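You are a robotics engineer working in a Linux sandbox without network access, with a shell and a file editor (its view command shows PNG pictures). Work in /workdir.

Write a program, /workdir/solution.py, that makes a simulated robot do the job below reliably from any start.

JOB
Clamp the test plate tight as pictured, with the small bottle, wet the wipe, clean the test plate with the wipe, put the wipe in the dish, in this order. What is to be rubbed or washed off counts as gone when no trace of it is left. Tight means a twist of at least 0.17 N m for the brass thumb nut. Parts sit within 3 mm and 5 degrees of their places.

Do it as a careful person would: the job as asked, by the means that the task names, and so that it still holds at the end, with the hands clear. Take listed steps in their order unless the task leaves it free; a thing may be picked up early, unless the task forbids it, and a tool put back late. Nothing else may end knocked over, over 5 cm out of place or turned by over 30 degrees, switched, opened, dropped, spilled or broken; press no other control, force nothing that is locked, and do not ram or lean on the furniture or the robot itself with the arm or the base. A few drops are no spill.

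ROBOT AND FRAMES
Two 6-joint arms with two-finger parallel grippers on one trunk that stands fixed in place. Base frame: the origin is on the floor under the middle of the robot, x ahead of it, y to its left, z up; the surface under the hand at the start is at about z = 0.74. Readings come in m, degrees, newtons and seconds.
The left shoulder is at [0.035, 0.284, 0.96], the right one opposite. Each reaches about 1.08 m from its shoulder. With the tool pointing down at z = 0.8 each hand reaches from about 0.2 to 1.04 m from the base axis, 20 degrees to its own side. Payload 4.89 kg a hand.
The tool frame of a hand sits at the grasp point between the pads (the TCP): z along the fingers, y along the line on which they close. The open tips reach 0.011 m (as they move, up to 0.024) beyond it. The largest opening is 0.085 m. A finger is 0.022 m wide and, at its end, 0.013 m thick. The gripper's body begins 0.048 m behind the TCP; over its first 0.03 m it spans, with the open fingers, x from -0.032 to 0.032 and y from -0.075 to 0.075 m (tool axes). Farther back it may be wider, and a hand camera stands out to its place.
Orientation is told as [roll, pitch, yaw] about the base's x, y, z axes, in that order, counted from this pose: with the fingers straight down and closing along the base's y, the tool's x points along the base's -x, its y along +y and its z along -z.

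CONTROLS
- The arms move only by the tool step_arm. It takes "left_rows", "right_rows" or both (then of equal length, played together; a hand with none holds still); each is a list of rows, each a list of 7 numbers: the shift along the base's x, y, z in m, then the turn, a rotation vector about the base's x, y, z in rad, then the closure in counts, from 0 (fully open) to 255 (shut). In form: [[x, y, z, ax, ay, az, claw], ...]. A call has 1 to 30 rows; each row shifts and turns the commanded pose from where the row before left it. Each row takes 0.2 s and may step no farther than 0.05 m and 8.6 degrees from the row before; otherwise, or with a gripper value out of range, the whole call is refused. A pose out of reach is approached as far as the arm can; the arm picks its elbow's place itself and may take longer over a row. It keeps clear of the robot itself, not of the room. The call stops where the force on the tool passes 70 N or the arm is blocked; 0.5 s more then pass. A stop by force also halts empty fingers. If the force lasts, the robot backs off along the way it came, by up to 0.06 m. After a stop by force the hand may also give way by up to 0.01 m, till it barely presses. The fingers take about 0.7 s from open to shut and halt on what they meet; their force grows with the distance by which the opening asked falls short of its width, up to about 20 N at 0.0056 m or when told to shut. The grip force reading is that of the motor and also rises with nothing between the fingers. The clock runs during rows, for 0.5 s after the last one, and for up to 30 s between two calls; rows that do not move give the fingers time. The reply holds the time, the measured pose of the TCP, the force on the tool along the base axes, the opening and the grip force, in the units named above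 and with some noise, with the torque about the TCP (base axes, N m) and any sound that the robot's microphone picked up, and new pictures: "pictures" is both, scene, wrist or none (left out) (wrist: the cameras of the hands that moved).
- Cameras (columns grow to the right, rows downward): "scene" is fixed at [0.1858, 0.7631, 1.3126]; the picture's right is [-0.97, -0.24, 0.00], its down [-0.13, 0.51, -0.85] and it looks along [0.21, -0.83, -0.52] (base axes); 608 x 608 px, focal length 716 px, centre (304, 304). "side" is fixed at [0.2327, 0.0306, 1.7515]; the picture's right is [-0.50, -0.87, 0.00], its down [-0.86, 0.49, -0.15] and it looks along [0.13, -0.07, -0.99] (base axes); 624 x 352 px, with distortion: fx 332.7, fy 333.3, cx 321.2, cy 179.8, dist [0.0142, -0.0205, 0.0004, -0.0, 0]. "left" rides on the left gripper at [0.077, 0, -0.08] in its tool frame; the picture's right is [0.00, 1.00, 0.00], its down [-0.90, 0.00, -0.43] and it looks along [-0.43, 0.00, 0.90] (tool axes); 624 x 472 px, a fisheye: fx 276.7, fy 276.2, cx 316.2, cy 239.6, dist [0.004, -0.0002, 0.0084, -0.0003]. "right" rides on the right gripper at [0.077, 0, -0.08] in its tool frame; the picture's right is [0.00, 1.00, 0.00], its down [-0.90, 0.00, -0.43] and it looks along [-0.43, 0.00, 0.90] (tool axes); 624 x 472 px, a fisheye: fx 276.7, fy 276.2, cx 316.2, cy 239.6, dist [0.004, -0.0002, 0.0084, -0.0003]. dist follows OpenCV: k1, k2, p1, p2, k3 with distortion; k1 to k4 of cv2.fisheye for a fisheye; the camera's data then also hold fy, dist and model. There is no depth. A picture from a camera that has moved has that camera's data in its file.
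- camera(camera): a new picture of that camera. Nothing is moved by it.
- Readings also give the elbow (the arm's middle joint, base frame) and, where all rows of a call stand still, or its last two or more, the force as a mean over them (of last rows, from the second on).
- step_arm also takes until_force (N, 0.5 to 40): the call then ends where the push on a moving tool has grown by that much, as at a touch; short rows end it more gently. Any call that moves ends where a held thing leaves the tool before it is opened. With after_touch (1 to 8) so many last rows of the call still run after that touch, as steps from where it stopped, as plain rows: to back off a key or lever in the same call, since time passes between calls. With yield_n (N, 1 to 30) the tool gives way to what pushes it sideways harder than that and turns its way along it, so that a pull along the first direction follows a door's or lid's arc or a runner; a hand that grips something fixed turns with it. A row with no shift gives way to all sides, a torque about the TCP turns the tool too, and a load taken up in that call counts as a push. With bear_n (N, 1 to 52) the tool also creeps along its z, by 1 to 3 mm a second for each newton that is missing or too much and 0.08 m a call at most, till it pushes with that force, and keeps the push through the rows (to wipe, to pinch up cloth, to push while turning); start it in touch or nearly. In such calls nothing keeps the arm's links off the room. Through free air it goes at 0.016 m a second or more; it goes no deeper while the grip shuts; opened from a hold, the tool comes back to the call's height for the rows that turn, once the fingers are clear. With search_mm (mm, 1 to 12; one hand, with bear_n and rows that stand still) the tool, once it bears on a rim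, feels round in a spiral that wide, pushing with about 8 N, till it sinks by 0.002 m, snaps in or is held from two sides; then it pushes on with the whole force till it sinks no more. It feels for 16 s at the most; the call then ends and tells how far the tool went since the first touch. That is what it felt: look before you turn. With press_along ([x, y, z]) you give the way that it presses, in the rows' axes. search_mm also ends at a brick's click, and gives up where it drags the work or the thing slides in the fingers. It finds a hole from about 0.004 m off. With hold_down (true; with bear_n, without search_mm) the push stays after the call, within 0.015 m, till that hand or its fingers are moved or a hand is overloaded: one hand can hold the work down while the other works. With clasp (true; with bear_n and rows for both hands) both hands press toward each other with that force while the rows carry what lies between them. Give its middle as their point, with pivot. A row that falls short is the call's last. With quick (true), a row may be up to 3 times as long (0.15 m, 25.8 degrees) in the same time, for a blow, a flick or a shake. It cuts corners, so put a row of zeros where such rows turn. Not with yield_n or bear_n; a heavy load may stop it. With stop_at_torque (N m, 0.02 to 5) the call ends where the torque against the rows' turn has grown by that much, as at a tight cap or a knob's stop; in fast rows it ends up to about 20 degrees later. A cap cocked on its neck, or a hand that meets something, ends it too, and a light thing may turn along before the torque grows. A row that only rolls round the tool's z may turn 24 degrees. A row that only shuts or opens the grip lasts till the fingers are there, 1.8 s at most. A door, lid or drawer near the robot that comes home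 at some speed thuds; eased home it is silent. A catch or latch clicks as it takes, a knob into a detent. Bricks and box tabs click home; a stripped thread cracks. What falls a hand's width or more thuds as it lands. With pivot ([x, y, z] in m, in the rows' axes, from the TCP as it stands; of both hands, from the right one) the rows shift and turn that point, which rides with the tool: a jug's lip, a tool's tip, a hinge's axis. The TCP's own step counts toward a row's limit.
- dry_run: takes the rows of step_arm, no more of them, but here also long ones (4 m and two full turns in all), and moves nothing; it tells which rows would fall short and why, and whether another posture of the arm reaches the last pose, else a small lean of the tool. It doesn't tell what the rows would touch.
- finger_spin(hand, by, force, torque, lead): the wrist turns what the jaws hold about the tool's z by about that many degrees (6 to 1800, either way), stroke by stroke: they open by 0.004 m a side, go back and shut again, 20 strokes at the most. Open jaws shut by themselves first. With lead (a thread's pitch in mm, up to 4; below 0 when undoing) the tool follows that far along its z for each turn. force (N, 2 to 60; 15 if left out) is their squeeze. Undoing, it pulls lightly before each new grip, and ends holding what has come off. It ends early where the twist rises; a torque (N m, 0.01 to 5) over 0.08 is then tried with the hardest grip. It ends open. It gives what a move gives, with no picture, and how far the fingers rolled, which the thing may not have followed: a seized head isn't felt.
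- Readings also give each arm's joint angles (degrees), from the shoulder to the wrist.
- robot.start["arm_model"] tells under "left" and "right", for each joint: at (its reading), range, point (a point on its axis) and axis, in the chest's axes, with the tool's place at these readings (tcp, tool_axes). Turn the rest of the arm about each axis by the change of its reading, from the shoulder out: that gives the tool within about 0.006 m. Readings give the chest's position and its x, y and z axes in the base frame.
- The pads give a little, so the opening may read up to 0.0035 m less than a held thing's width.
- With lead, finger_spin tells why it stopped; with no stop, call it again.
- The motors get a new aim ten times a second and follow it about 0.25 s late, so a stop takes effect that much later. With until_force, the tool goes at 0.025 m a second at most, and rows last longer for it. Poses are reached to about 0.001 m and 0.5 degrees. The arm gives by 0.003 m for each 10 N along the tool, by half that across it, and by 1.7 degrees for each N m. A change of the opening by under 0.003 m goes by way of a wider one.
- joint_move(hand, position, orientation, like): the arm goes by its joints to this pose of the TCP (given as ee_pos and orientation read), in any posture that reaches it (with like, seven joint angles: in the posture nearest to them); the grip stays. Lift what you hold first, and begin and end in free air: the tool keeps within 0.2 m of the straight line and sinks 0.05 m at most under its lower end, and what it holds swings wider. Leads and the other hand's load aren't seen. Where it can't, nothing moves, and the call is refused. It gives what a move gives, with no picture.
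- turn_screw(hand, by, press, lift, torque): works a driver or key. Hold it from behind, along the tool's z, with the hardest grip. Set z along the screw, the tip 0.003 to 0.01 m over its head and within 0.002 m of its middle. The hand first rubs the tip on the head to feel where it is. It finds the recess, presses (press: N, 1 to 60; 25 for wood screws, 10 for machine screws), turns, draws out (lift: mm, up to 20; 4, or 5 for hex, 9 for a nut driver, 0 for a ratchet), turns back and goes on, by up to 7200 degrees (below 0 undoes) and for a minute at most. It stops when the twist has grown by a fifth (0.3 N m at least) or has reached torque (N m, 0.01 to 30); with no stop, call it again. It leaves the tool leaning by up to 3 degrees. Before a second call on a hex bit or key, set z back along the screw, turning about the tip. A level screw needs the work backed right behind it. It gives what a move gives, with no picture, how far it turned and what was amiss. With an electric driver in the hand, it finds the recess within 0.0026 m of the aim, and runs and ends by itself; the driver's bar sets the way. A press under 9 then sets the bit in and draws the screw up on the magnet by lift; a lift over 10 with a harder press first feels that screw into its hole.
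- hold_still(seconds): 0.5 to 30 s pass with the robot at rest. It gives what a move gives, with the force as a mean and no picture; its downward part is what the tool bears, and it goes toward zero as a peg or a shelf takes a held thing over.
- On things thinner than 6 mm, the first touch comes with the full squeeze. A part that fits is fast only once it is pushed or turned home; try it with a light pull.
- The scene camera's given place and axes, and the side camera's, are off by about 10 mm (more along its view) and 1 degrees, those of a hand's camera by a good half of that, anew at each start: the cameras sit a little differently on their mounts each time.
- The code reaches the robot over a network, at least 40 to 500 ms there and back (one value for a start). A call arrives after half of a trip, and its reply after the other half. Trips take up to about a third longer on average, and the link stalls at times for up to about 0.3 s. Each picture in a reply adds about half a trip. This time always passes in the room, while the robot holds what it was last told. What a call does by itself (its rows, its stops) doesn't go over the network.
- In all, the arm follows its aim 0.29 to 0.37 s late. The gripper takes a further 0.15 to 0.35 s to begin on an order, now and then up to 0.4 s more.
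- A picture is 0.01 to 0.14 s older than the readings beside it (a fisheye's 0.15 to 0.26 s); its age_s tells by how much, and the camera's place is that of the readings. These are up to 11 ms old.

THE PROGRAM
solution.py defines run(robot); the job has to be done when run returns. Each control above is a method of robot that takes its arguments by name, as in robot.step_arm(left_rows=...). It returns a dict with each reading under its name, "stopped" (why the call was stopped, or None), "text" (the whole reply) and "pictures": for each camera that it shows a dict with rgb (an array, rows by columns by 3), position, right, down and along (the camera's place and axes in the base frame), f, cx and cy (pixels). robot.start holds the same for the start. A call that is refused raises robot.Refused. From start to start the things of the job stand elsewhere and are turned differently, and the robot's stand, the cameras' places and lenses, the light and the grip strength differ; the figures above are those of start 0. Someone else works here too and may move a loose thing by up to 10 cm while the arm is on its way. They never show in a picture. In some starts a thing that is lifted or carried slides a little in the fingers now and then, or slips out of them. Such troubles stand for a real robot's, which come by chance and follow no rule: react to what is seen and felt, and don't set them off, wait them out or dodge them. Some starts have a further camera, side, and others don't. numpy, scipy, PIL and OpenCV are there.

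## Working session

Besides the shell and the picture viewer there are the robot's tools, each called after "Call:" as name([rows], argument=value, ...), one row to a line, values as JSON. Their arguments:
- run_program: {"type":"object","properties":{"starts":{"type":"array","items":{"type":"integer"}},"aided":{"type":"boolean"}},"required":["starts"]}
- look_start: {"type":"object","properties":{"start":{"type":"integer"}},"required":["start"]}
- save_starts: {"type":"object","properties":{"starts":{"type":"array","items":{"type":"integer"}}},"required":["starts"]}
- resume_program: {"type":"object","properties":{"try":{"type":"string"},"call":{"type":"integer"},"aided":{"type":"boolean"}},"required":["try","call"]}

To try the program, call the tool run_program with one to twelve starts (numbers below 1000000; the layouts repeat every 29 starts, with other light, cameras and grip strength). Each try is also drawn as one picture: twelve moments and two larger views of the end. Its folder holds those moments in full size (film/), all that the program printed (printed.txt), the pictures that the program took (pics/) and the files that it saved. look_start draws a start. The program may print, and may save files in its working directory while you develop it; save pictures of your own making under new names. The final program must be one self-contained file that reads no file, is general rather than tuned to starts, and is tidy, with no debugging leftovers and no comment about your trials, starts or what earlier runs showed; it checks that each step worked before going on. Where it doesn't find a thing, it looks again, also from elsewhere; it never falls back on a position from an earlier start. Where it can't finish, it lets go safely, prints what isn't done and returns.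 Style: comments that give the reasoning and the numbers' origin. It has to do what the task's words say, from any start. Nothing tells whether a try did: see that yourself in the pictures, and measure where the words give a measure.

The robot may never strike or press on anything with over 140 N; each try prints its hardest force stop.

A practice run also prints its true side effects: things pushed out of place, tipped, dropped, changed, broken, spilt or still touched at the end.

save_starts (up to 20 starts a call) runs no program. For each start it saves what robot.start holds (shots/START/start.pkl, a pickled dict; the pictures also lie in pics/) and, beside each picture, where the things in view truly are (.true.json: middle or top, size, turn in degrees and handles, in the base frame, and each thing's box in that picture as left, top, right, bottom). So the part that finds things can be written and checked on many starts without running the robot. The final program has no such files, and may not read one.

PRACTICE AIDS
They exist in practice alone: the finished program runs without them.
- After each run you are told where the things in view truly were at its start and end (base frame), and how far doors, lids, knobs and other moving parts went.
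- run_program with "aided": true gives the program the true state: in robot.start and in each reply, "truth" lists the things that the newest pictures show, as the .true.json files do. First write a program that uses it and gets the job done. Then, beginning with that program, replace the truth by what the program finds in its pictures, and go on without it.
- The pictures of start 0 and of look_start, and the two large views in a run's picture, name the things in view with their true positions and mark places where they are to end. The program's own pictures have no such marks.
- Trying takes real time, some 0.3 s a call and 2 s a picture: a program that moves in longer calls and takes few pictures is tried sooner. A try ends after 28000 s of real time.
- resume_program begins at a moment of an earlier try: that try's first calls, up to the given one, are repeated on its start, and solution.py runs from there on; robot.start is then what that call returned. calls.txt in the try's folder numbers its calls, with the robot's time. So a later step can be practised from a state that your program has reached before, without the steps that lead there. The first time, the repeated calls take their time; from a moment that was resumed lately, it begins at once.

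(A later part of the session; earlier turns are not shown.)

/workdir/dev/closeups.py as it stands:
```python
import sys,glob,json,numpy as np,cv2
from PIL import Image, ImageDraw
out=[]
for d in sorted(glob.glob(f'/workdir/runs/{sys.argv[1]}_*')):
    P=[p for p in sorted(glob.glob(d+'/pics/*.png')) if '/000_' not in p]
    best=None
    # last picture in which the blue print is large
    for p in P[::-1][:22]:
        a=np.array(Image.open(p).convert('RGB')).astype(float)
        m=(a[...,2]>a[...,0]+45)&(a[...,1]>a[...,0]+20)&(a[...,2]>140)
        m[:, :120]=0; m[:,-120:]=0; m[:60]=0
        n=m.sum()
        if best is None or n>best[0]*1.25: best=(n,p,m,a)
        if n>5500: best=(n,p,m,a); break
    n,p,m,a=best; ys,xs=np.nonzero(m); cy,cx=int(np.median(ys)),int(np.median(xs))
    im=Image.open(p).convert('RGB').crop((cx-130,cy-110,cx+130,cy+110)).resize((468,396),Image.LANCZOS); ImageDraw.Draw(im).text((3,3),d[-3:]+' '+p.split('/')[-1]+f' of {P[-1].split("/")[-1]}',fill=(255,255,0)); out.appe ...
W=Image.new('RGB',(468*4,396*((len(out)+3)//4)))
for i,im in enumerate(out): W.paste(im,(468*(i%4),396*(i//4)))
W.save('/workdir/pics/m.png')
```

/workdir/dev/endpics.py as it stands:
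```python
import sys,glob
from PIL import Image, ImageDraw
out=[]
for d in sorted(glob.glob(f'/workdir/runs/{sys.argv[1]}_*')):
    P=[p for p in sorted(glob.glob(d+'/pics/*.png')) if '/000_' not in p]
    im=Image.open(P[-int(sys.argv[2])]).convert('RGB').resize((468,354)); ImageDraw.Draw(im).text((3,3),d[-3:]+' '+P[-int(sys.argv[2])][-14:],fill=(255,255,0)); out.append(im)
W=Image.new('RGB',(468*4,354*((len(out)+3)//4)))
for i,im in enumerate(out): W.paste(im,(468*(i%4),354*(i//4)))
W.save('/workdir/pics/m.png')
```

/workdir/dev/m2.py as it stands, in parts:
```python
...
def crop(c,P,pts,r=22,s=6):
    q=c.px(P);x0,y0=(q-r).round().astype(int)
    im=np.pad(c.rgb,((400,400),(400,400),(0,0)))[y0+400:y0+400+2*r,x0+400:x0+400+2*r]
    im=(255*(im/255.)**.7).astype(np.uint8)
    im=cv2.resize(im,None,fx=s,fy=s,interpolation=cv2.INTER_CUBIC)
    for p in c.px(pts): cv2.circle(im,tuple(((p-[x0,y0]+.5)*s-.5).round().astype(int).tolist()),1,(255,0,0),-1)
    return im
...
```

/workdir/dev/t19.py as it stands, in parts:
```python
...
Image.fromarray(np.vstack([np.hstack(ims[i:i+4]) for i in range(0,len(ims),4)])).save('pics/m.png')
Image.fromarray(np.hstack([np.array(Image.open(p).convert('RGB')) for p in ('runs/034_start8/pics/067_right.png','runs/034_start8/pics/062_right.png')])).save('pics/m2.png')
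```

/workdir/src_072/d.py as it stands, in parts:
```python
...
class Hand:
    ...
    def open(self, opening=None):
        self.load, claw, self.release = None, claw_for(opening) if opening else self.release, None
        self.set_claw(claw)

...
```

Call:
run_program(starts=[547,549,557,558,559,560,561,562,563,564,565,566])

```text
start 547: the program ran to its end; ended at 1076 s after 297 calls; force stops 0; side effects: none; picture: runs/072_start547/film.png
truly, at the start (base frame, m): test plate middle [0.358, 0.343, 0.749], turned 95.0 degrees; head clamp bar middle [0.481, 0.343, 0.746], turned -93.0 degrees; tail clamp bar middle [0.538, 0.349, 0.747], turned 92.0 degrees; brass thumb nut middle [0.636, 0.22, 0.747], turned -7.0 degrees; brass thumb nut middle [0.6, -0.009, 0.747], turned 21.0 degrees; small bottle middle [0.527, 0.004, 0.813], turned 113.0 degrees; wipe middle [0.352, -0.16, 0.743]; waste top [0.574, -0.148, 0.744], turned -3.0 degrees; small bottle flip lid middle [0.499, -0.008, 0.902], turned to 130.0 degrees (shut 0.0, open 140.0); small bottle cap middle [0.527, 0.004, 0.88], turned 113.0 degrees; keeper cap middle [0.452, 0.69, 0.874], turned -90.0 degrees; gum pipe middle [0.452, 0.795, 0.853], turned -90.0 degrees; dish middle [0.574, -0.148, 0.751], turned -3.0 degrees; scrap tray middle [0.452, 0.555, 0.757], turned -90.0 degrees; leaflet middle [0.788, 0.038, 0.873], turned -89.0 degrees; steel roller middle [0.452, 0.795, 0.819], turned -90.0 degrees
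truly, at the end (base frame, m): test plate middle [0.403, 0.05, 0.765], turned -90.0 degrees; head clamp bar middle [0.456, 0.051, 0.763], turned 90.0 degrees; tail clamp bar middle [0.339, 0.05, 0.764], turned 90.0 degrees; brass thumb nut middle [0.456, -0.01, 0.777], turned 114.0 degrees; brass thumb nut middle [0.456, 0.11, 0.777], turned -116.0 degrees; small bottle middle [0.558, 0.004, 0.813], turned 113.0 degrees; wipe middle [0.568, -0.149, 0.746]; waste top [0.574, -0.148, 0.744], turned -3.0 degrees; keeper cap middle [0.452, 0.69, 0.874], turned -90.0 degrees; gum pipe middle [0.452, 0.795, 0.853], turned -90.0 degrees; scrap tray middle [0.452, 0.555, 0.757], turned -90.0 degrees; steel roller middle [0.452, 0.795, 0.819], turned -90.0 degrees; new blue roller middle [0.452, 0.795, 0.786], turned -90.0 degrees; keeper cap middle [0.452, 0.9, 0.874], turned -90.0 degrees
truly, parts that move: small bottle flip lid turns from 0 (shut) to 140 (open) degrees: 130 at the start, 130 to 130.1 on the way, 130.1 at the end
Done.

start 549: the program ran to its end; ended at 1109 s after 330 calls; force stops 0; side effects: none; picture: runs/072_start549/film.png
truly, at the start (base frame, m): test plate middle [0.623, 0.221, 0.749], turned 98.0 degrees; head clamp bar middle [0.761, 0.265, 0.746], turned -93.0 degrees; tail clamp bar middle [0.834, 0.186, 0.747], turned -101.0 degrees; brass thumb nut middle [0.8, 0.006, 0.747], turned -165.0 degrees; brass thumb nut middle [0.645, -0.324, 0.747], turned 47.0 degrees; small bottle middle [0.771, -0.318, 0.813], turned 76.0 degrees; wipe middle [0.602, -0.26, 0.743]; waste top [0.812, -0.196, 0.744], turned -100.0 degrees; small bottle flip lid middle [0.741, -0.311, 0.902], turned to 130.0 degrees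 (shut 0.0, open 140.0); small bottle cap middle [0.771, -0.318, 0.88], turned 76.0 degrees; scrap tray middle [0.702, 0.455, 0.757], turned -90.0 degrees; keeper cap middle [0.702, 0.59, 0.874], turned -90.0 degrees; dish middle [0.812, -0.196, 0.751], turned -100.0 degrees
truly, at the end (base frame, m): test plate middle [0.653, -0.051, 0.765], turned -90.0 degrees; head clamp bar middle [0.705, -0.051, 0.763], turned -90.0 degrees; tail clamp bar middle [0.589, -0.05, 0.764], turned -90.0 degrees; brass thumb nut middle [0.706, 0.01, 0.777], turned -4.0 degrees; brass thumb nut middle [0.706, -0.11, 0.777], turned -173.0 degrees; small bottle middle [0.773, -0.319, 0.813], turned 78.0 degrees; wipe middle [0.808, -0.19, 0.747]; waste top [0.812, -0.196, 0.744], turned -100.0 degrees; keeper cap middle [0.702, 0.59, 0.874], turned -90.0 degrees
truly, parts that move: small bottle flip lid turns from 0 (shut) to 140 (open) degrees: 130 at the start, 130 to 130.1 on the way, 130.1 at the end
Trouble: stopped in row 5 (left hand): the held thing left the tool; the commanded pose is now the measured one
Trouble: stopped in row 5 (right hand): the held thing left the tool; the commanded pose is now the measured one
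Trouble: stopped in row 5 (right hand): the held thing left the tool; the commanded pose is now the measured one
Done.

start 557: the program ran to its end; ended at 881 s after 259 calls; force stops 0; side effects: none; picture: runs/072_start557/film.png
truly, at the start (base frame, m): test plate middle [0.42, 0.206, 0.749], turned 14.0 degrees; head clamp bar middle [0.568, 0.241, 0.746], turned -88.0 degrees; tail clamp bar middle [0.612, 0.219, 0.747], turned -92.0 degrees; brass thumb nut middle [0.686, 0.29, 0.747], turned 119.0 degrees; brass thumb nut middle [0.677, 0.07, 0.747], turned -146.0 degrees; small bottle middle [0.532, -0.277, 0.813], turned -37.0 degrees; wipe middle [0.402, -0.26, 0.743]; waste top [0.628, -0.156, 0.744], turned -93.0 degrees; small bottle flip lid middle [0.55, -0.252, 0.902], turned to 130.0 degrees (shut 0.0, open 140.0); small bottle cap middle [0.532, -0.277, 0.88], turned -37.0 degrees; dish middle [0.628, -0.156, 0.751], turned -93.0 degrees; keeper cap middle [0.502, 0.59, 0.874], turned -90.0 degrees; scrap tray middle [0.502, 0.455, 0.757], turned -90.0 degrees; leaflet middle [0.819, -0.002, 0.873], turned -87.0 degrees; gum pipe middle [0.502, 0.695, 0.853], turned -90.0 degrees; steel roller middle [0.502, 0.695, 0.819], turned -90.0 degrees
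truly, at the end (base frame, m): test plate middle [0.453, -0.05, 0.765], turned -90.0 degrees; head clamp bar middle [0.506, -0.051, 0.763], turned -90.0 degrees; tail clamp bar middle [0.389, -0.05, 0.764], turned -90.0 degrees; brass thumb nut middle [0.506, -0.11, 0.777], turned -116.0 degrees; brass thumb nut middle [0.506, 0.01, 0.777], turned -68.0 degrees; small bottle middle [0.533, -0.277, 0.813], turned -38.0 degrees; wipe middle [0.63, -0.156, 0.747]; waste top [0.628, -0.156, 0.744], turned -93.0 degrees; keeper cap middle [0.502, 0.59, 0.874], turned -90.0 degrees; gum pipe middle [0.502, 0.695, 0.853], turned -90.0 degrees; steel roller middle [0.502, 0.695, 0.819], turned -90.0 degrees; keeper cap middle [0.502, 0.8, 0.874], turned -90.0 degrees; new blue roller middle [0.502, 0.695, 0.786], turned -90.0 degrees; small bottle cap middle [0.533, -0.277, 0.88], turned -38.0 degrees; small bottle flip lid middle [0.552, -0.252, 0.902], turned to 130.1 degrees (shut 0.0, open 140.0); scrap tray middle [0.502, 0.455, 0.757], turned -90.0 degrees
truly, parts that move: small bottle flip lid turns from 0 (shut) to 140 (open) degrees: 130 at the start, 130 to 130.1 on the way, 130.1 at the end
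Trouble: the nut is not where it was
Done.

start 558: the program ran to its end; ended at 958 s after 283 calls; force stops 0; side effects: none; picture: runs/072_start558/film.png
truly, at the start (base frame, m): test plate middle [0.449, 0.211, 0.749], turned -90.0 degrees; head clamp bar middle [0.558, 0.27, 0.746], turned -92.0 degrees; tail clamp bar middle [0.652, 0.139, 0.747], turned -93.0 degrees; brass thumb nut middle [0.512, -0.315, 0.747], turned 61.0 degrees; brass thumb nut middle [0.571, 0.069, 0.747], turned -158.0 degrees; small bottle middle [0.481, -0.232, 0.813], turned 159.0 degrees; wipe middle [0.402, -0.26, 0.743]; waste top [0.658, -0.19, 0.744], turned -171.0 degrees; small bottle cap middle [0.481, -0.232, 0.88], turned 159.0 degrees; small bottle flip lid middle [0.47, -0.261, 0.902], turned to 130.0 degrees (shut 0.0, open 140.0); dish middle [0.658, -0.19, 0.751], turned -171.0 degrees; keeper cap middle [0.502, 0.59, 0.874], turned -90.0 degrees; leaflet middle [0.818, 0.116, 0.873], turned -86.0 degrees; scrap tray middle [0.502, 0.455, 0.757], turned -90.0 degrees; light switch rocker middle [0.996, -0.42, 1.143], turned to 7.0 degrees (shut -7.0, open 7.0); gum pipe middle [0.502, 0.695, 0.853], turned -90.0 degrees
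truly, at the end (base frame, m): test plate middle [0.452, -0.05, 0.765], turned -90.0 degrees; head clamp bar middle [0.506, -0.051, 0.763], turned -90.0 degrees; tail clamp bar middle [0.389, -0.05, 0.764], turned -90.0 degrees; brass thumb nut middle [0.506, -0.11, 0.777], turned -159.0 degrees; brass thumb nut middle [0.506, 0.01, 0.777], turned -6.0 degrees; small bottle middle [0.513, -0.229, 0.813], turned 158.0 degrees; wipe middle [0.659, -0.191, 0.747]; waste top [0.658, -0.19, 0.744], turned -171.0 degrees; keeper cap middle [0.502, 0.59, 0.874], turned -90.0 degrees; gum pipe middle [0.502, 0.695, 0.853], turned -90.0 degrees; steel roller middle [0.502, 0.695, 0.819], turned -90.0 degrees; keeper cap middle [0.502, 0.8, 0.874], turned -90.0 degrees; small bottle flip lid middle [0.501, -0.258, 0.902], turned to 130.1 degrees (shut 0.0, open 140.0); new blue roller middle [0.502, 0.695, 0.786], turned -90.0 degrees; scrap tray middle [0.502, 0.455, 0.757], turned -90.0 degrees; small bottle cap middle [0.513, -0.229, 0.88], turned 158.0 degrees
truly, parts that move: small bottle flip lid turns from 0 (shut) to 140 (open) degrees: 130 at the start, 130 to 130.1 on the way, 130.1 at the end; light switch rocker turns from -7 (shut) to 7 (open) degrees: 7 at the start, 7 to 7 on the way, 7 at the end
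Done.

start 559: the program ran to its end; ended at 890 s after 271 calls; force stops 0; side effects: none; picture: runs/072_start559/film.png
truly, at the start (base frame, m): test plate middle [0.362, 0.123, 0.749], turned -93.0 degrees; head clamp bar middle [0.496, 0.166, 0.746], turned -81.0 degrees; tail clamp bar middle [0.551, 0.107, 0.747], turned -92.0 degrees; brass thumb nut middle [0.582, -0.079, 0.747], turned -151.0 degrees; brass thumb nut middle [0.603, 0.028, 0.747], turned 152.0 degrees; small bottle middle [0.438, -0.395, 0.813], turned 94.0 degrees; wipe middle [0.352, -0.36, 0.743]; waste top [0.602, -0.222, 0.744], turned -88.0 degrees; small bottle cap middle [0.438, -0.395, 0.88], turned 94.0 degrees; small bottle flip lid middle [0.407, -0.397, 0.902], turned to 130.0 degrees (shut 0.0, open 140.0); dish middle [0.602, -0.222, 0.751], turned -88.0 degrees; leaflet middle [0.786, -0.054, 0.873], turned -93.0 degrees; scrap tray middle [0.452, 0.355, 0.757], turned -90.0 degrees; keeper cap middle [0.452, 0.49, 0.874], turned -90.0 degrees; leaflet middle [0.74, 0.595, 0.873], turned -90.0 degrees
truly, at the end (base frame, m): test plate middle [0.403, -0.15, 0.765], turned -90.0 degrees; head clamp bar middle [0.456, -0.15, 0.763], turned -90.0 degrees; tail clamp bar middle [0.339, -0.15, 0.764], turned -90.0 degrees; brass thumb nut middle [0.456, -0.09, 0.777], turned -1.0 degrees; brass thumb nut middle [0.456, -0.21, 0.777], turned -69.0 degrees; small bottle middle [0.452, -0.4, 0.813], turned 94.0 degrees; wipe middle [0.605, -0.221, 0.746]; waste top [0.602, -0.223, 0.744], turned -88.0 degrees; keeper cap middle [0.452, 0.49, 0.874], turned -90.0 degrees; small bottle flip lid middle [0.422, -0.402, 0.902], turned to 130.1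 degrees (shut 0.0, open 140.0); gum pipe middle [0.452, 0.595, 0.853], turned -90.0 degrees; small bottle cap middle [0.452, -0.4, 0.88], turned 94.0 degrees; steel roller middle [0.452, 0.595, 0.819], turned -90.0 degrees; new blue roller middle [0.452, 0.595, 0.786], turned -90.0 degrees
truly, parts that move: small bottle flip lid turns from 0 (shut) to 140 (open) degrees: 130 at the start, 130 to 130.1 on the way, 130.1 at the end
Done.

start 560: the program ran to its end; ended at 907 s after 270 calls; force stops 0; side effects: none; picture: runs/072_start560/film.png
truly, at the start (base frame, m): test plate middle [0.366, 0.224, 0.749], turned -95.0 degrees; head clamp bar middle [0.487, 0.262, 0.746], turned 91.0 degrees; tail clamp bar middle [0.544, 0.19, 0.747], turned -95.0 degrees; brass thumb nut middle [0.59, 0.033, 0.747], turned 20.0 degrees; brass thumb nut middle [0.607, 0.089, 0.747], turned 54.0 degrees; small bottle middle [0.466, -0.289, 0.813], turned 72.0 degrees; wipe middle [0.352, -0.26, 0.743]; waste top [0.566, -0.125, 0.744], turned -87.0 degrees; small bottle flip lid middle [0.437, -0.279, 0.902], turned to 130.0 degrees (shut 0.0, open 140.0); small bottle cap middle [0.466, -0.289, 0.88], turned 72.0 degrees; dish middle [0.566, -0.125, 0.751], turned -87.0 degrees; keeper cap middle [0.452, 0.59, 0.874], turned -90.0 degrees; scrap tray middle [0.452, 0.455, 0.757], turned -90.0 degrees; leaflet middle [0.769, 0.052, 0.873], turned -96.0 degrees; leaflet middle [0.741, 0.695, 0.873], turned -90.0 degrees; gum pipe middle [0.452, 0.695, 0.853], turned -90.0 degrees
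truly, at the end (base frame, m): test plate middle [0.402, -0.05, 0.765], turned -90.0 degrees; head clamp bar middle [0.455, -0.049, 0.763], turned -90.0 degrees; tail clamp bar middle [0.339, -0.05, 0.764], turned -90.0 degrees; brass thumb nut middle [0.456, 0.01, 0.777], turned 177.0 degrees; brass thumb nut middle [0.456, -0.11, 0.777], turned -171.0 degrees; small bottle middle [0.468, -0.29, 0.813], turned 72.0 degrees; wipe middle [0.568, -0.123, 0.747]; waste top [0.566, -0.125, 0.744], turned -87.0 degrees; keeper cap middle [0.452, 0.59, 0.874], turned -90.0 degrees; gum pipe middle [0.452, 0.695, 0.853], turned -90.0 degrees; steel roller middle [0.452, 0.695, 0.819], turned -90.0 degrees; small bottle flip lid middle [0.438, -0.281, 0.902], turned to 130.1 degrees (shut 0.0, open 140.0); small bottle cap middle [0.468, -0.29, 0.88], turned 72.0 degrees; new blue roller middle [0.452, 0.695, 0.786], turned -90.0 degrees; scrap tray middle [0.452, 0.455, 0.757], turned -90.0 degrees
truly, parts that move: small bottle flip lid turns from 0 (shut) to 140 (open) degrees: 130 at the start, 130 to 130.1 on the way, 130.1 at the end
Trouble: the silver bar is not where it was
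Done.

start 561: the program ran to its end; ended at 972 s after 288 calls; force stops 0; side effects: none; picture: runs/072_start561/film.png
truly, at the start (base frame, m): test plate middle [0.423, 0.111, 0.749], turned -84.0 degrees; head clamp bar middle [0.545, 0.156, 0.746], turned -95.0 degrees; tail clamp bar middle [0.692, 0.07, 0.747], turned -91.0 degrees; brass thumb nut middle [0.506, -0.34, 0.747], turned 93.0 degrees; brass thumb nut middle [0.617, -0.045, 0.747], turned 151.0 degrees; small bottle middle [0.571, -0.403, 0.813], turned 132.0 degrees; wipe middle [0.402, -0.36, 0.743]; waste top [0.639, -0.237, 0.744], turned -96.0 degrees; small bottle flip lid middle [0.548, -0.423, 0.902], turned to 130.0 degrees (shut 0.0, open 140.0); small bottle cap middle [0.571, -0.403, 0.88], turned 132.0 degrees; dish middle [0.639, -0.237, 0.751], turned -96.0 degrees; scrap tray middle [0.502, 0.355, 0.757], turned -90.0 degrees; leaflet middle [0.837, -0.194, 0.873], turned -94.0 degrees; light switch rocker middle [0.996, -0.52, 1.143], turned to 7.0 degrees (shut -7.0, open 7.0); keeper cap middle [0.502, 0.49, 0.874], turned -90.0 degrees
truly, at the end (base frame, m): test plate middle [0.453, -0.15, 0.765], turned -90.0 degrees; head clamp bar middle [0.506, -0.15, 0.763], turned -90.0 degrees; tail clamp bar middle [0.389, -0.15, 0.764], turned -90.0 degrees; brass thumb nut middle [0.506, -0.21, 0.777], turned -122.0 degrees; brass thumb nut middle [0.506, -0.09, 0.777], turned 45.0 degrees; small bottle middle [0.569, -0.403, 0.813], turned 131.0 degrees; wipe middle [0.642, -0.225, 0.746]; waste top [0.64, -0.238, 0.744], turned -96.0 degrees; keeper cap middle [0.502, 0.49, 0.874], turned -90.0 degrees; gum pipe middle [0.502, 0.595,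 0.853], turned -90.0 degrees; small bottle flip lid middle [0.546, -0.424, 0.902], turned to 130.1 degrees (shut 0.0, open 140.0); keeper cap middle [0.502, 0.7, 0.874], turned -90.0 degrees; steel roller middle [0.502, 0.595, 0.819], turned -90.0 degrees; small bottle cap middle [0.569, -0.403, 0.88], turned 131.0 degrees; new blue roller middle [0.502, 0.595, 0.786], turned -90.0 degrees
truly, parts that move: small bottle flip lid turns from 0 (shut) to 140 (open) degrees: 130 at the start, 130 to 130.1 on the way, 130.1 at the end; light switch rocker turns from -7 (shut) to 7 (open) degrees: 7 at the start, 7 to 7 on the way, 7 at the end
Trouble: the nut is not where it was
Trouble: the nut is not where it was
Done.

start 562: the program ran to its end; ended at 1959 s after 627 calls; force stops 0; side effects: none; picture: runs/072_start562/film.png
truly, at the start (base frame, m): test plate middle [0.316, 0.091, 0.749], turned 70.0 degrees; head clamp bar middle [0.458, 0.222, 0.746], turned -86.0 degrees; tail clamp bar middle [0.507, 0.195, 0.747], turned -90.0 degrees; brass thumb nut middle [0.59, 0.119, 0.747], turned 34.0 degrees; brass thumb nut middle [0.495, -0.004, 0.747], turned -127.0 degrees; small bottle middle [0.431, -0.259, 0.813], turned 55.0 degrees; wipe middle [0.302, -0.26, 0.743]; waste top [0.547, -0.161, 0.744], turned -91.0 degrees; small bottle cap middle [0.431, -0.259, 0.88], turned 55.0 degrees; small bottle flip lid middle [0.406, -0.241, 0.902], turned to 130.0 degrees (shut 0.0, open 140.0); dish middle [0.547, -0.161, 0.751], turned -91.0 degrees; leaflet middle [0.753, -0.034, 0.873], turned -84.0 degrees; light switch rocker middle [0.896, -0.42, 1.143], turned to 7.0 degrees (shut -7.0, open 7.0); keeper cap middle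 [0.402, 0.59, 0.874], turned -90.0 degrees; scrap tray middle [0.402, 0.455, 0.757], turned -90.0 degrees
truly, at the end (base frame, m): test plate middle [0.352, -0.049, 0.765], turned -90.0 degrees; head clamp bar middle [0.405, -0.05, 0.763], turned -90.0 degrees; tail clamp bar middle [0.289, -0.05, 0.764], turned 90.0 degrees; brass thumb nut middle [0.406, -0.11, 0.777], turned -72.0 degrees; brass thumb nut middle [0.406, 0.01, 0.777], turned 23.0 degrees; small bottle middle [0.433, -0.26, 0.813], turned 55.0 degrees; wipe middle [0.549, -0.159, 0.746]; waste top [0.547, -0.161, 0.744], turned -91.0 degrees; keeper cap middle [0.402, 0.59, 0.874], turned -90.0 degrees; gum pipe middle [0.402, 0.695, 0.853], turned -90.0 degrees; steel roller middle [0.402, 0.695, 0.819], turned -90.0 degrees; keeper cap middle [0.402, 0.8, 0.874], turned -90.0 degrees; new blue roller middle [0.402, 0.695, 0.786], turned -90.0 degrees; small bottle flip lid middle [0.408, -0.242, 0.902], turned to 130.2 degrees (shut 0.0, open 140.0); small bottle cap middle [0.433, -0.26, 0.88], turned 55.0 degrees; scrap tray middle [0.402, 0.455, 0.757], turned -90.0 degrees
truly, parts that move: small bottle flip lid turns from 0 (shut) to 140 (open) degrees: 130 at the start, 130 to 130.2 on the way, 130.2 at the end; light switch rocker turns from -7 (shut) to 7 (open) degrees: 7 at the start, 7 to 7 on the way, 7 at the end
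Trouble: stopped in row 5 (left hand): the held thing left the tool; the commanded pose is now the measured one
Trouble: stopped in row 17 (left hand): the held thing left the tool; the commanded pose is now the measured one
Done.

start 563: the program ran to its end; ended at 966 s after 298 calls; force stops 0; side effects: none; picture: runs/072_start563/film.png
truly, at the start (base frame, m): test plate middle [0.349, 0.263, 0.749], turned -87.0 degrees; head clamp bar middle [0.656, 0.158, 0.746], turned -91.0 degrees; tail clamp bar middle [0.56, 0.231, 0.747], turned -99.0 degrees; brass thumb nut middle [0.496, 0.184, 0.747], turned -141.0 degrees; brass thumb nut middle [0.485, -0.162, 0.747], turned -143.0 degrees; small bottle middle [0.485, -0.238, 0.813], turned 87.0 degrees; wipe middle [0.352, -0.21, 0.743]; waste top [0.588, -0.127, 0.744], turned -87.0 degrees; small bottle cap middle [0.485, -0.238, 0.88], turned 87.0 degrees; small bottle flip lid middle [0.454, -0.236, 0.902], turned to 130.0 degrees (shut 0.0, open 140.0); dish middle [0.588, -0.127, 0.751], turned -87.0 degrees; leaflet middle [0.801, 0.055, 0.873], turned -87.0 degrees; keeper cap middle [0.452, 0.64, 0.874], turned -90.0 degrees; scrap tray middle [0.452, 0.505, 0.757], turned -90.0 degrees; gum pipe middle [0.452, 0.745, 0.853], turned -90.0 degrees
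truly, at the end (base frame, m): test plate middle [0.403, 0.0, 0.765], turned -90.0 degrees; head clamp bar middle [0.455, -0.001, 0.763], turned -90.0 degrees; tail clamp bar middle [0.339, 0.0, 0.764], turned -90.0 degrees; brass thumb nut middle [0.456, 0.06, 0.777], turned 18.0 degrees; brass thumb nut middle [0.456, -0.06, 0.777], turned -96.0 degrees; small bottle middle [0.5, -0.238, 0.813], turned 88.0 degrees; wipe middle [0.589, -0.127, 0.747]; waste top [0.588, -0.127, 0.744], turned -87.0 degrees; keeper cap middle [0.452, 0.64, 0.874], turned -90.0 degrees; gum pipe middle [0.452, 0.745, 0.853], turned -90.0 degrees; steel roller middle [0.452, 0.745, 0.819], turned -90.0 degrees; small bottle flip lid middle [0.469, -0.237, 0.902], turned to 130.1 degrees (shut 0.0, open 140.0); scrap tray middle [0.452, 0.505, 0.757], turned -90.0 degrees; new blue roller middle [0.452, 0.745, 0.786], turned -90.0 degrees; small bottle cap middle [0.5, -0.238, 0.88], turned 88.0 degrees
truly, parts that move: small bottle flip lid turns from 0 (shut) to 140 (open) degrees: 130 at the start, 130 to 130.1 on the way, 130.1 at the end
Done.

start 564: the program ran to its end; ended at 1054 s after 301 calls; force stops 0; side effects: none; picture: runs/072_start564/film.png
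truly, at the start (base frame, m): test plate middle [0.437, 0.221, 0.749], turned -91.0 degrees; head clamp bar middle [0.555, 0.261, 0.746], turned -97.0 degrees; tail clamp bar middle [0.644, 0.185, 0.747], turned -72.0 degrees; brass thumb nut middle [0.641, 0.039, 0.747], turned 179.0 degrees; brass thumb nut middle [0.584, -0.053, 0.747], turned -96.0 degrees; small bottle middle [0.586, -0.286, 0.813], turned -124.0 degrees; wipe middle [0.402, -0.26, 0.743]; waste top [0.626, -0.164, 0.744], turned -96.0 degrees; small bottle cap middle [0.586, -0.286, 0.88], turned -124.0 degrees; small bottle flip lid middle [0.612, -0.303, 0.902], turned to 130.0 degrees (shut 0.0, open 140.0); dish middle [0.626, -0.164, 0.751], turned -96.0 degrees; leaflet middle [0.84, 0.085, 0.873], turned -87.0 degrees; scrap tray middle [0.502, 0.455, 0.757], turned -90.0 degrees; keeper cap middle [0.502, 0.59, 0.874], turned -90.0 degrees
truly, at the end (base frame, m): test plate middle [0.453, -0.05, 0.765], turned -90.0 degrees; head clamp bar middle [0.506, -0.051, 0.763], turned -90.0 degrees; tail clamp bar middle [0.389, -0.05, 0.764], turned -90.0 degrees; brass thumb nut middle [0.506, -0.11, 0.777], turned -40.0 degrees; brass thumb nut middle [0.506, 0.01, 0.777], turned -129.0 degrees; small bottle middle [0.586, -0.287, 0.813], turned -124.0 degrees; wipe middle [0.614, -0.165, 0.748]; waste top [0.626, -0.164, 0.744], turned -96.0 degrees; keeper cap middle [0.502, 0.59, 0.874], turned -90.0 degrees; gum pipe middle [0.502, 0.695, 0.853], turned -90.0 degrees; steel roller middle [0.502, 0.695, 0.819], turned -90.0 degrees; new blue roller middle [0.502, 0.695, 0.786], turned -90.0 degrees; small bottle flip lid middle [0.612, -0.304, 0.902], turned to 130.1 degrees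 (shut 0.0, open 140.0); small bottle cap middle [0.586, -0.287, 0.88], turned -124.0 degrees; scrap tray middle [0.502, 0.455, 0.757], turned -90.0 degrees
truly, parts that move: small bottle flip lid turns from 0 (shut) to 140 (open) degrees: 130 at the start, 130 to 130.1 on the way, 130.1 at the end
Done.

start 565: the program ran to its end; ended at 870 s after 276 calls; force stops 0; side effects: none; picture: runs/072_start565/film.png
truly, at the start (base frame, m): test plate middle [0.744, 0.244, 0.749], turned -138.0 degrees; head clamp bar middle [0.858, 0.16, 0.746], turned -128.0 degrees; tail clamp bar middle [0.833, 0.054, 0.747], turned -134.0 degrees; brass thumb nut middle [0.793, -0.097, 0.747], turned 56.0 degrees; brass thumb nut middle [0.703, -0.088, 0.747], turned 37.0 degrees; small bottle middle [0.591, -0.315, 0.813], turned 123.0 degrees; wipe middle [0.383, -0.115, 0.743]; waste top [0.647, -0.205, 0.744], turned -126.0 degrees; small bottle flip lid middle [0.565, -0.332, 0.902], turned to 130.0 degrees (shut 0.0, open 140.0); small bottle cap middle [0.591, -0.315, 0.88], turned 123.0 degrees; dish middle [0.647, -0.205, 0.751], turned -126.0 degrees; scrap tray middle [0.96, 0.32, 0.757], turned -135.0 degrees; keeper cap middle [1.055, 0.416, 0.874], turned -135.0 degrees; light switch rocker middle [0.69, -0.648, 1.143], turned to 7.0 degrees (shut -7.0, open 7.0); leaflet middle [0.929, -0.201, 0.873], turned -130.0 degrees
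truly, at the end (base frame, m): test plate middle [0.567, -0.002, 0.765], turned -135.0 degrees; head clamp bar middle [0.605, -0.04, 0.763], turned -135.0 degrees; tail clamp bar middle [0.523, 0.043, 0.764], turned -135.0 degrees; brass thumb nut middle [0.563, -0.082, 0.777], turned -104.0 degrees; brass thumb nut middle [0.648, 0.003, 0.777], turned 12.0 degrees; small bottle middle [0.578, -0.309, 0.813], turned 123.0 degrees; wipe middle [0.645, -0.202, 0.746]; waste top [0.647, -0.205, 0.744], turned -126.0 degrees; light switch rocker middle [0.69, -0.648, 1.143], turned to 7.0 degrees (shut -7.0, open 7.0); small bottle flip lid middle [0.552, -0.326, 0.902], turned to 130.1 degrees (shut 0.0, open 140.0); small bottle cap middle [0.578, -0.309, 0.88], turned 123.0 degrees
truly, parts that move: small bottle flip lid turns from 0 (shut) to 140 (open) degrees: 130 at the start, 130 to 130.1 on the way, 130.1 at the end; light switch rocker turns from -7 (shut) to 7 (open) degrees: 7 at the start, 7 to 7 on the way, 7 at the end
Done.

start 566: the program ran to its end; ended at 1075 s after 287 calls; force stops 0; side effects: none; picture: runs/072_start566/film.png
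truly, at the start (base frame, m): test plate middle [0.38, 0.114, 0.749], turned -65.0 degrees; head clamp bar middle [0.605, 0.032, 0.746], turned 95.0 degrees; tail clamp bar middle [0.541, 0.179, 0.747], turned -100.0 degrees; brass thumb nut middle [0.537, -0.039, 0.747], turned 148.0 degrees; brass thumb nut middle [0.553, -0.109, 0.747], turned -23.0 degrees; small bottle middle [0.466, -0.297, 0.813], turned -136.0 degrees; wipe middle [0.352, -0.31, 0.743]; waste top [0.587, -0.21, 0.744], turned -90.0 degrees; small bottle flip lid middle [0.487, -0.319, 0.902], turned to 130.0 degrees (shut 0.0, open 140.0); small bottle cap middle [0.466, -0.297, 0.88], turned -136.0 degrees; dish middle [0.587, -0.21, 0.751], turned -90.0 degrees; keeper cap middle [0.452, 0.54, 0.874], turned -90.0 degrees; leaflet middle [0.792, -0.032, 0.873], turned -82.0 degrees; scrap tray middle [0.452, 0.405, 0.757], turned -90.0 degrees
truly, at the end (base frame, m): test plate middle [0.403, -0.099, 0.765], turned -90.0 degrees; head clamp bar middle [0.457, -0.1, 0.763], turned 90.0 degrees; tail clamp bar middle [0.339, -0.1, 0.764], turned -90.0 degrees; brass thumb nut middle [0.456, -0.04, 0.777], turned -66.0 degrees; brass thumb nut middle [0.456, -0.16, 0.777], turned 58.0 degrees; small bottle middle [0.463, -0.297, 0.813], turned -137.0 degrees; wipe middle [0.587, -0.208, 0.747]; waste top [0.588, -0.21, 0.744], turned -90.0 degrees; keeper cap middle [0.452, 0.54, 0.874], turned -90.0 degrees; gum pipe middle [0.452, 0.645, 0.853], turned -90.0 degrees; keeper cap middle [0.452, 0.75, 0.874], turned -90.0 degrees; steel roller middle [0.452, 0.645, 0.819], turned -90.0 degrees; small bottle flip lid middle [0.484, -0.319, 0.902], turned to 130.1 degrees (shut 0.0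, open 140.0); small bottle cap middle [0.463, -0.297, 0.88], turned -137.0 degrees; new blue roller middle [0.452, 0.645, 0.786], turned -90.0 degrees; scrap tray middle [0.452, 0.405, 0.757], turned -90.0 degrees
truly, parts that move: small bottle flip lid turns from 0 (shut) to 140 (open) degrees: 130 at the start, 130 to 130.1 on the way, 130.1 at the end
Done.
```

```bash
cd /workdir && md5sum solution.py sol_072.py runs/072_start566/solution.py && python3 dev/endpics.py 072 1 && cp pics/m.png pics/end072.png && python3 dev/closeups.py 072 && cp pics/m.png pics/close072.png && for s in 549 562; do ls runs/072_start$s/pics | grep png | sed 's/_left.png/L/;s/_right.png/R/' | tr '\n' ' '; echo; done
```

```text
04c90f725dd1a6bcf9688dab50477aa0  solution.py
04c90f725dd1a6bcf9688dab50477aa0  sol_072.py
04c90f725dd1a6bcf9688dab50477aa0  runs/072_start566/solution.py
000L 000R 000_scene.png 000_side.png 001R 002L 006R 009R 011R 014R 016R 019R 021R 024R 028L 030L 033L 035L 038L 040L 043L 046L 049L 050L 057L 060L 072L 075L 076L 082L 088L 090L 093L 097L 098L 104L 105L 128L 130L 132L 137L 140L 148L 152L 156L 162R 163R 169R 174R 176R 178R 180R 183R 184R 189R 191R 196R 198R 202R 206R 211R 214R 220L 222L 227L 228L 242L 245L 248R 250R 252R 262R 273R 276L 279L 281L 284L 285L 313L 322L 324L 334L 336L 339R 341L 362R 371R 373L 
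000L 000R 000_scene.png 000_side.png 001R 002L 006R 009R 011R 014R 016R 019R 021R 024R 028L 030L 033L 035L 038L 040L 043L 046L 074L 099L 122L 144L 165L 186L 206L 220L 266L 267L 272L 274L 284L 286L 287L 292L 297L 299L 301L 304L 305L 310L 311L 326L 328L 330L 335L 337L 343L 347L 350L 354L 356L 361L 362L 367L 369L 371L 373L 381L 388L 390L 392L 394L 401L 408L 411L 413L 415L 417L 418L 423L 424L 430L 434L 437L 441L 442L 447L 449L 465L 468L 470L 472L 523R 535R 546R 549L 567L 569L 585L 588L 590L 591L 592L 615L 626L 628L 640L 642L 644L 645L 657L 665L 667L 669L 671L 687L 
```

View /workdir/pics/end072.png

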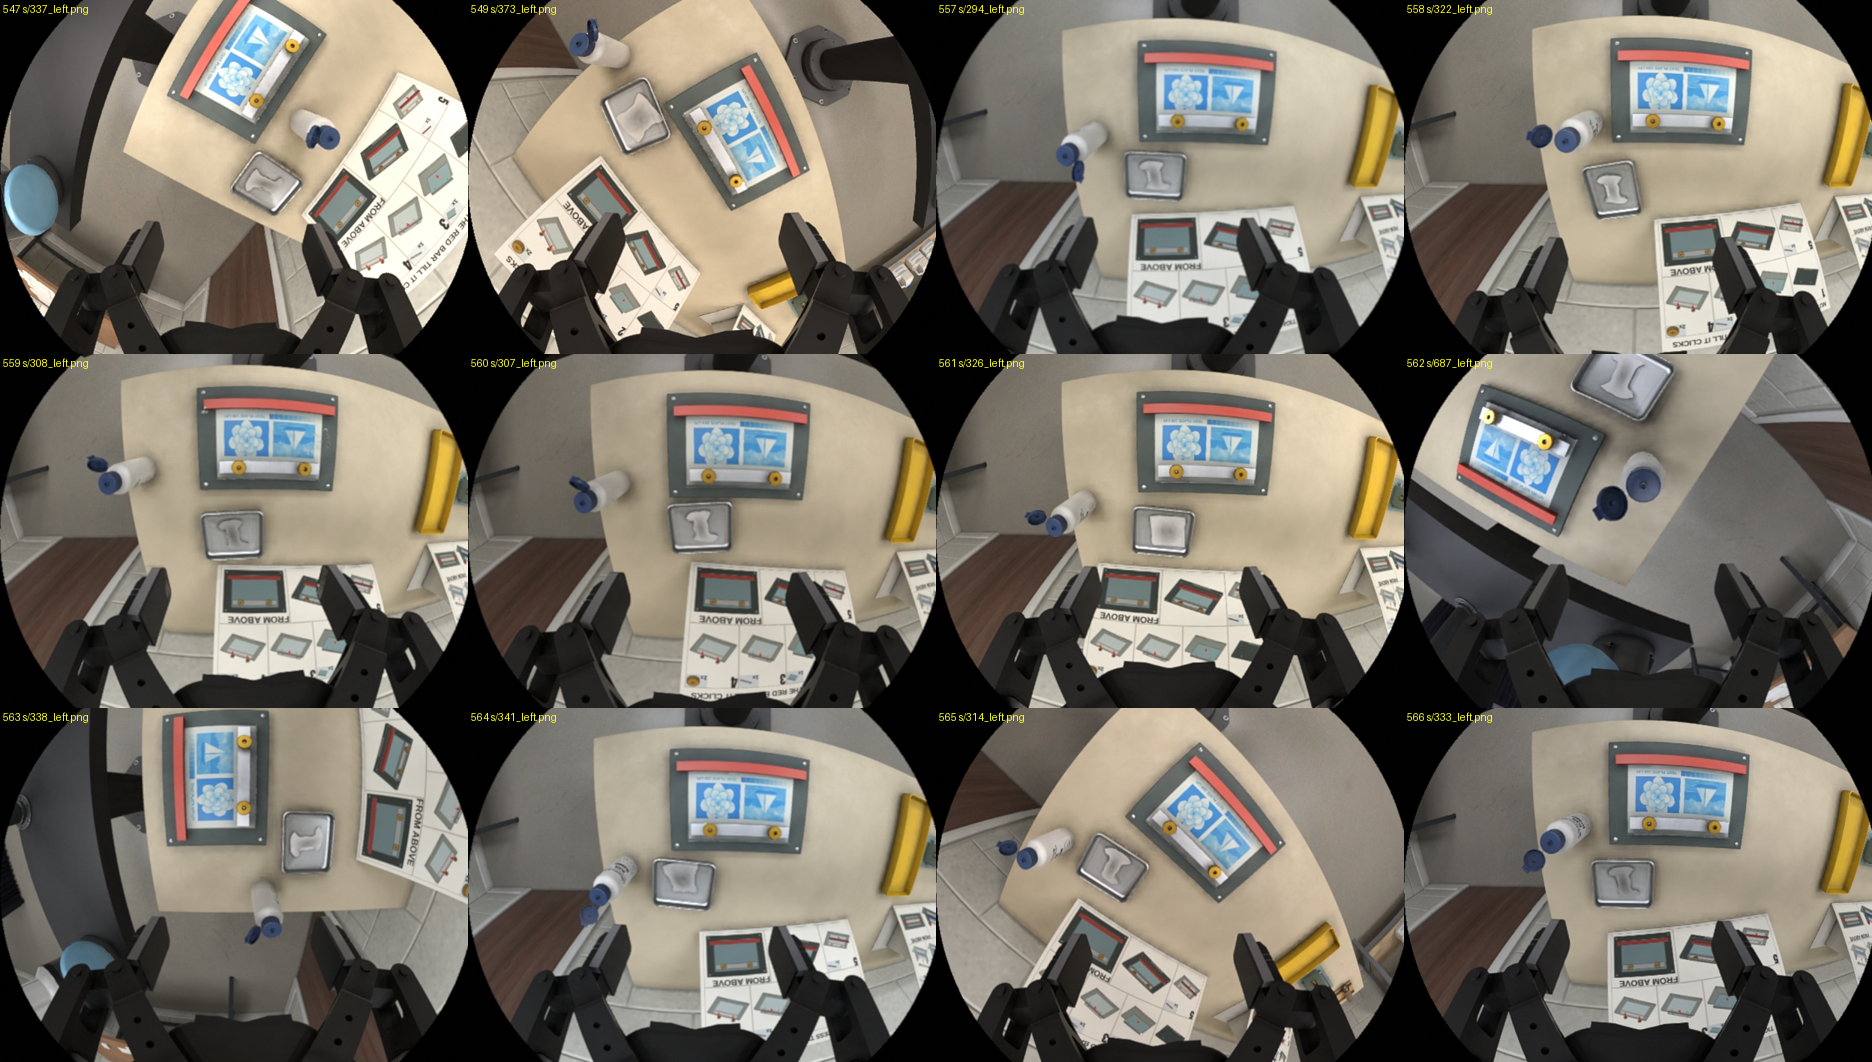

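View /workdir/pics/close072.png

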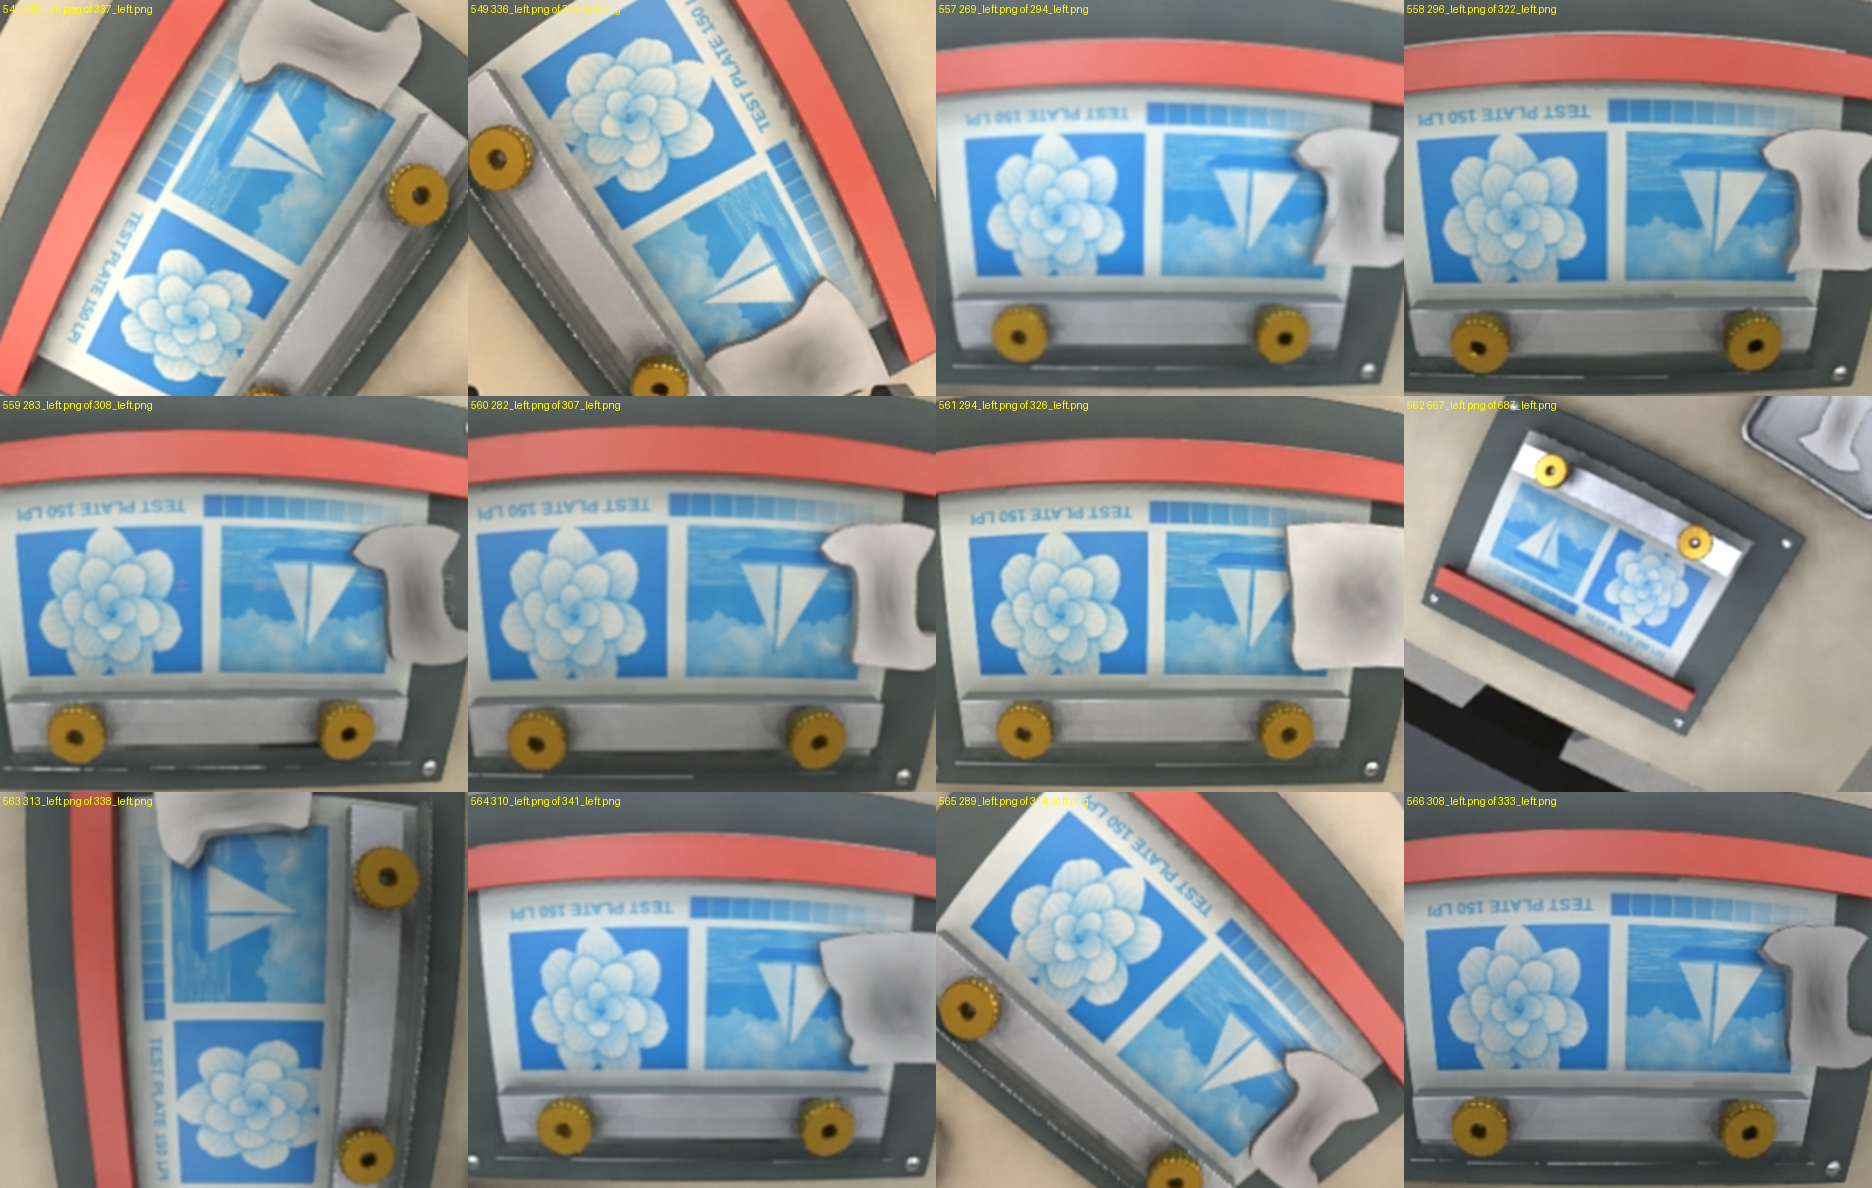

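```bash
cd /workdir && ls runs/072_start559/pics | grep png | tail -16 | tr '\n' ' '; timeout 60 python3 - <<'E'
import glob
from PIL import Image, ImageDraw
def load(s,n): return Image.open(glob.glob(f'runs/072_start{s}/pics/{n:03d}_*.png')[0]).convert('RGB')
L=[(549,n) for n in (132,137,140,148,163,169,174,176,189,191,196,198)]+[(562,n) for n in (74,99,330,335,337,343,362,367,369,371,381,388,390,401,408,411,413,424)]
W=Image.new('RGB',(312*6,236*5))
for i,(s,n) in enumerate(L):
    im=load(s,n).resize((312,236)); ImageDraw.Draw(im).text((3,3),f'{s} {n}',fill=(255,255,0)); W.paste(im,(312*(i%6),236*(i//6)))
W.save('pics/slips072.png')
P=sorted(glob.glob('runs/072_start559/pics/*.png'))
a=load(559,283).crop((180,100,480,310)).resize((930,651),Image.LANCZOS)
b=Image.open(P[-1]).convert('RGB').crop((240,35,480,203)).resize((930,651),Image.LANCZOS)
W=Image.new('RGB',(1860,651)); W.paste(a,(0,0)); W.paste(b,(930,0)); W.save('pics/z559.png')
E
```

```text
226_right.png 229_left.png 232_left.png 234_left.png 235_left.png 236_left.png 259_left.png 269_left.png 271_left.png 281_left.png 283_left.png 285_left.png 286_left.png 298_left.png 307_left.png 308_left.png 
```

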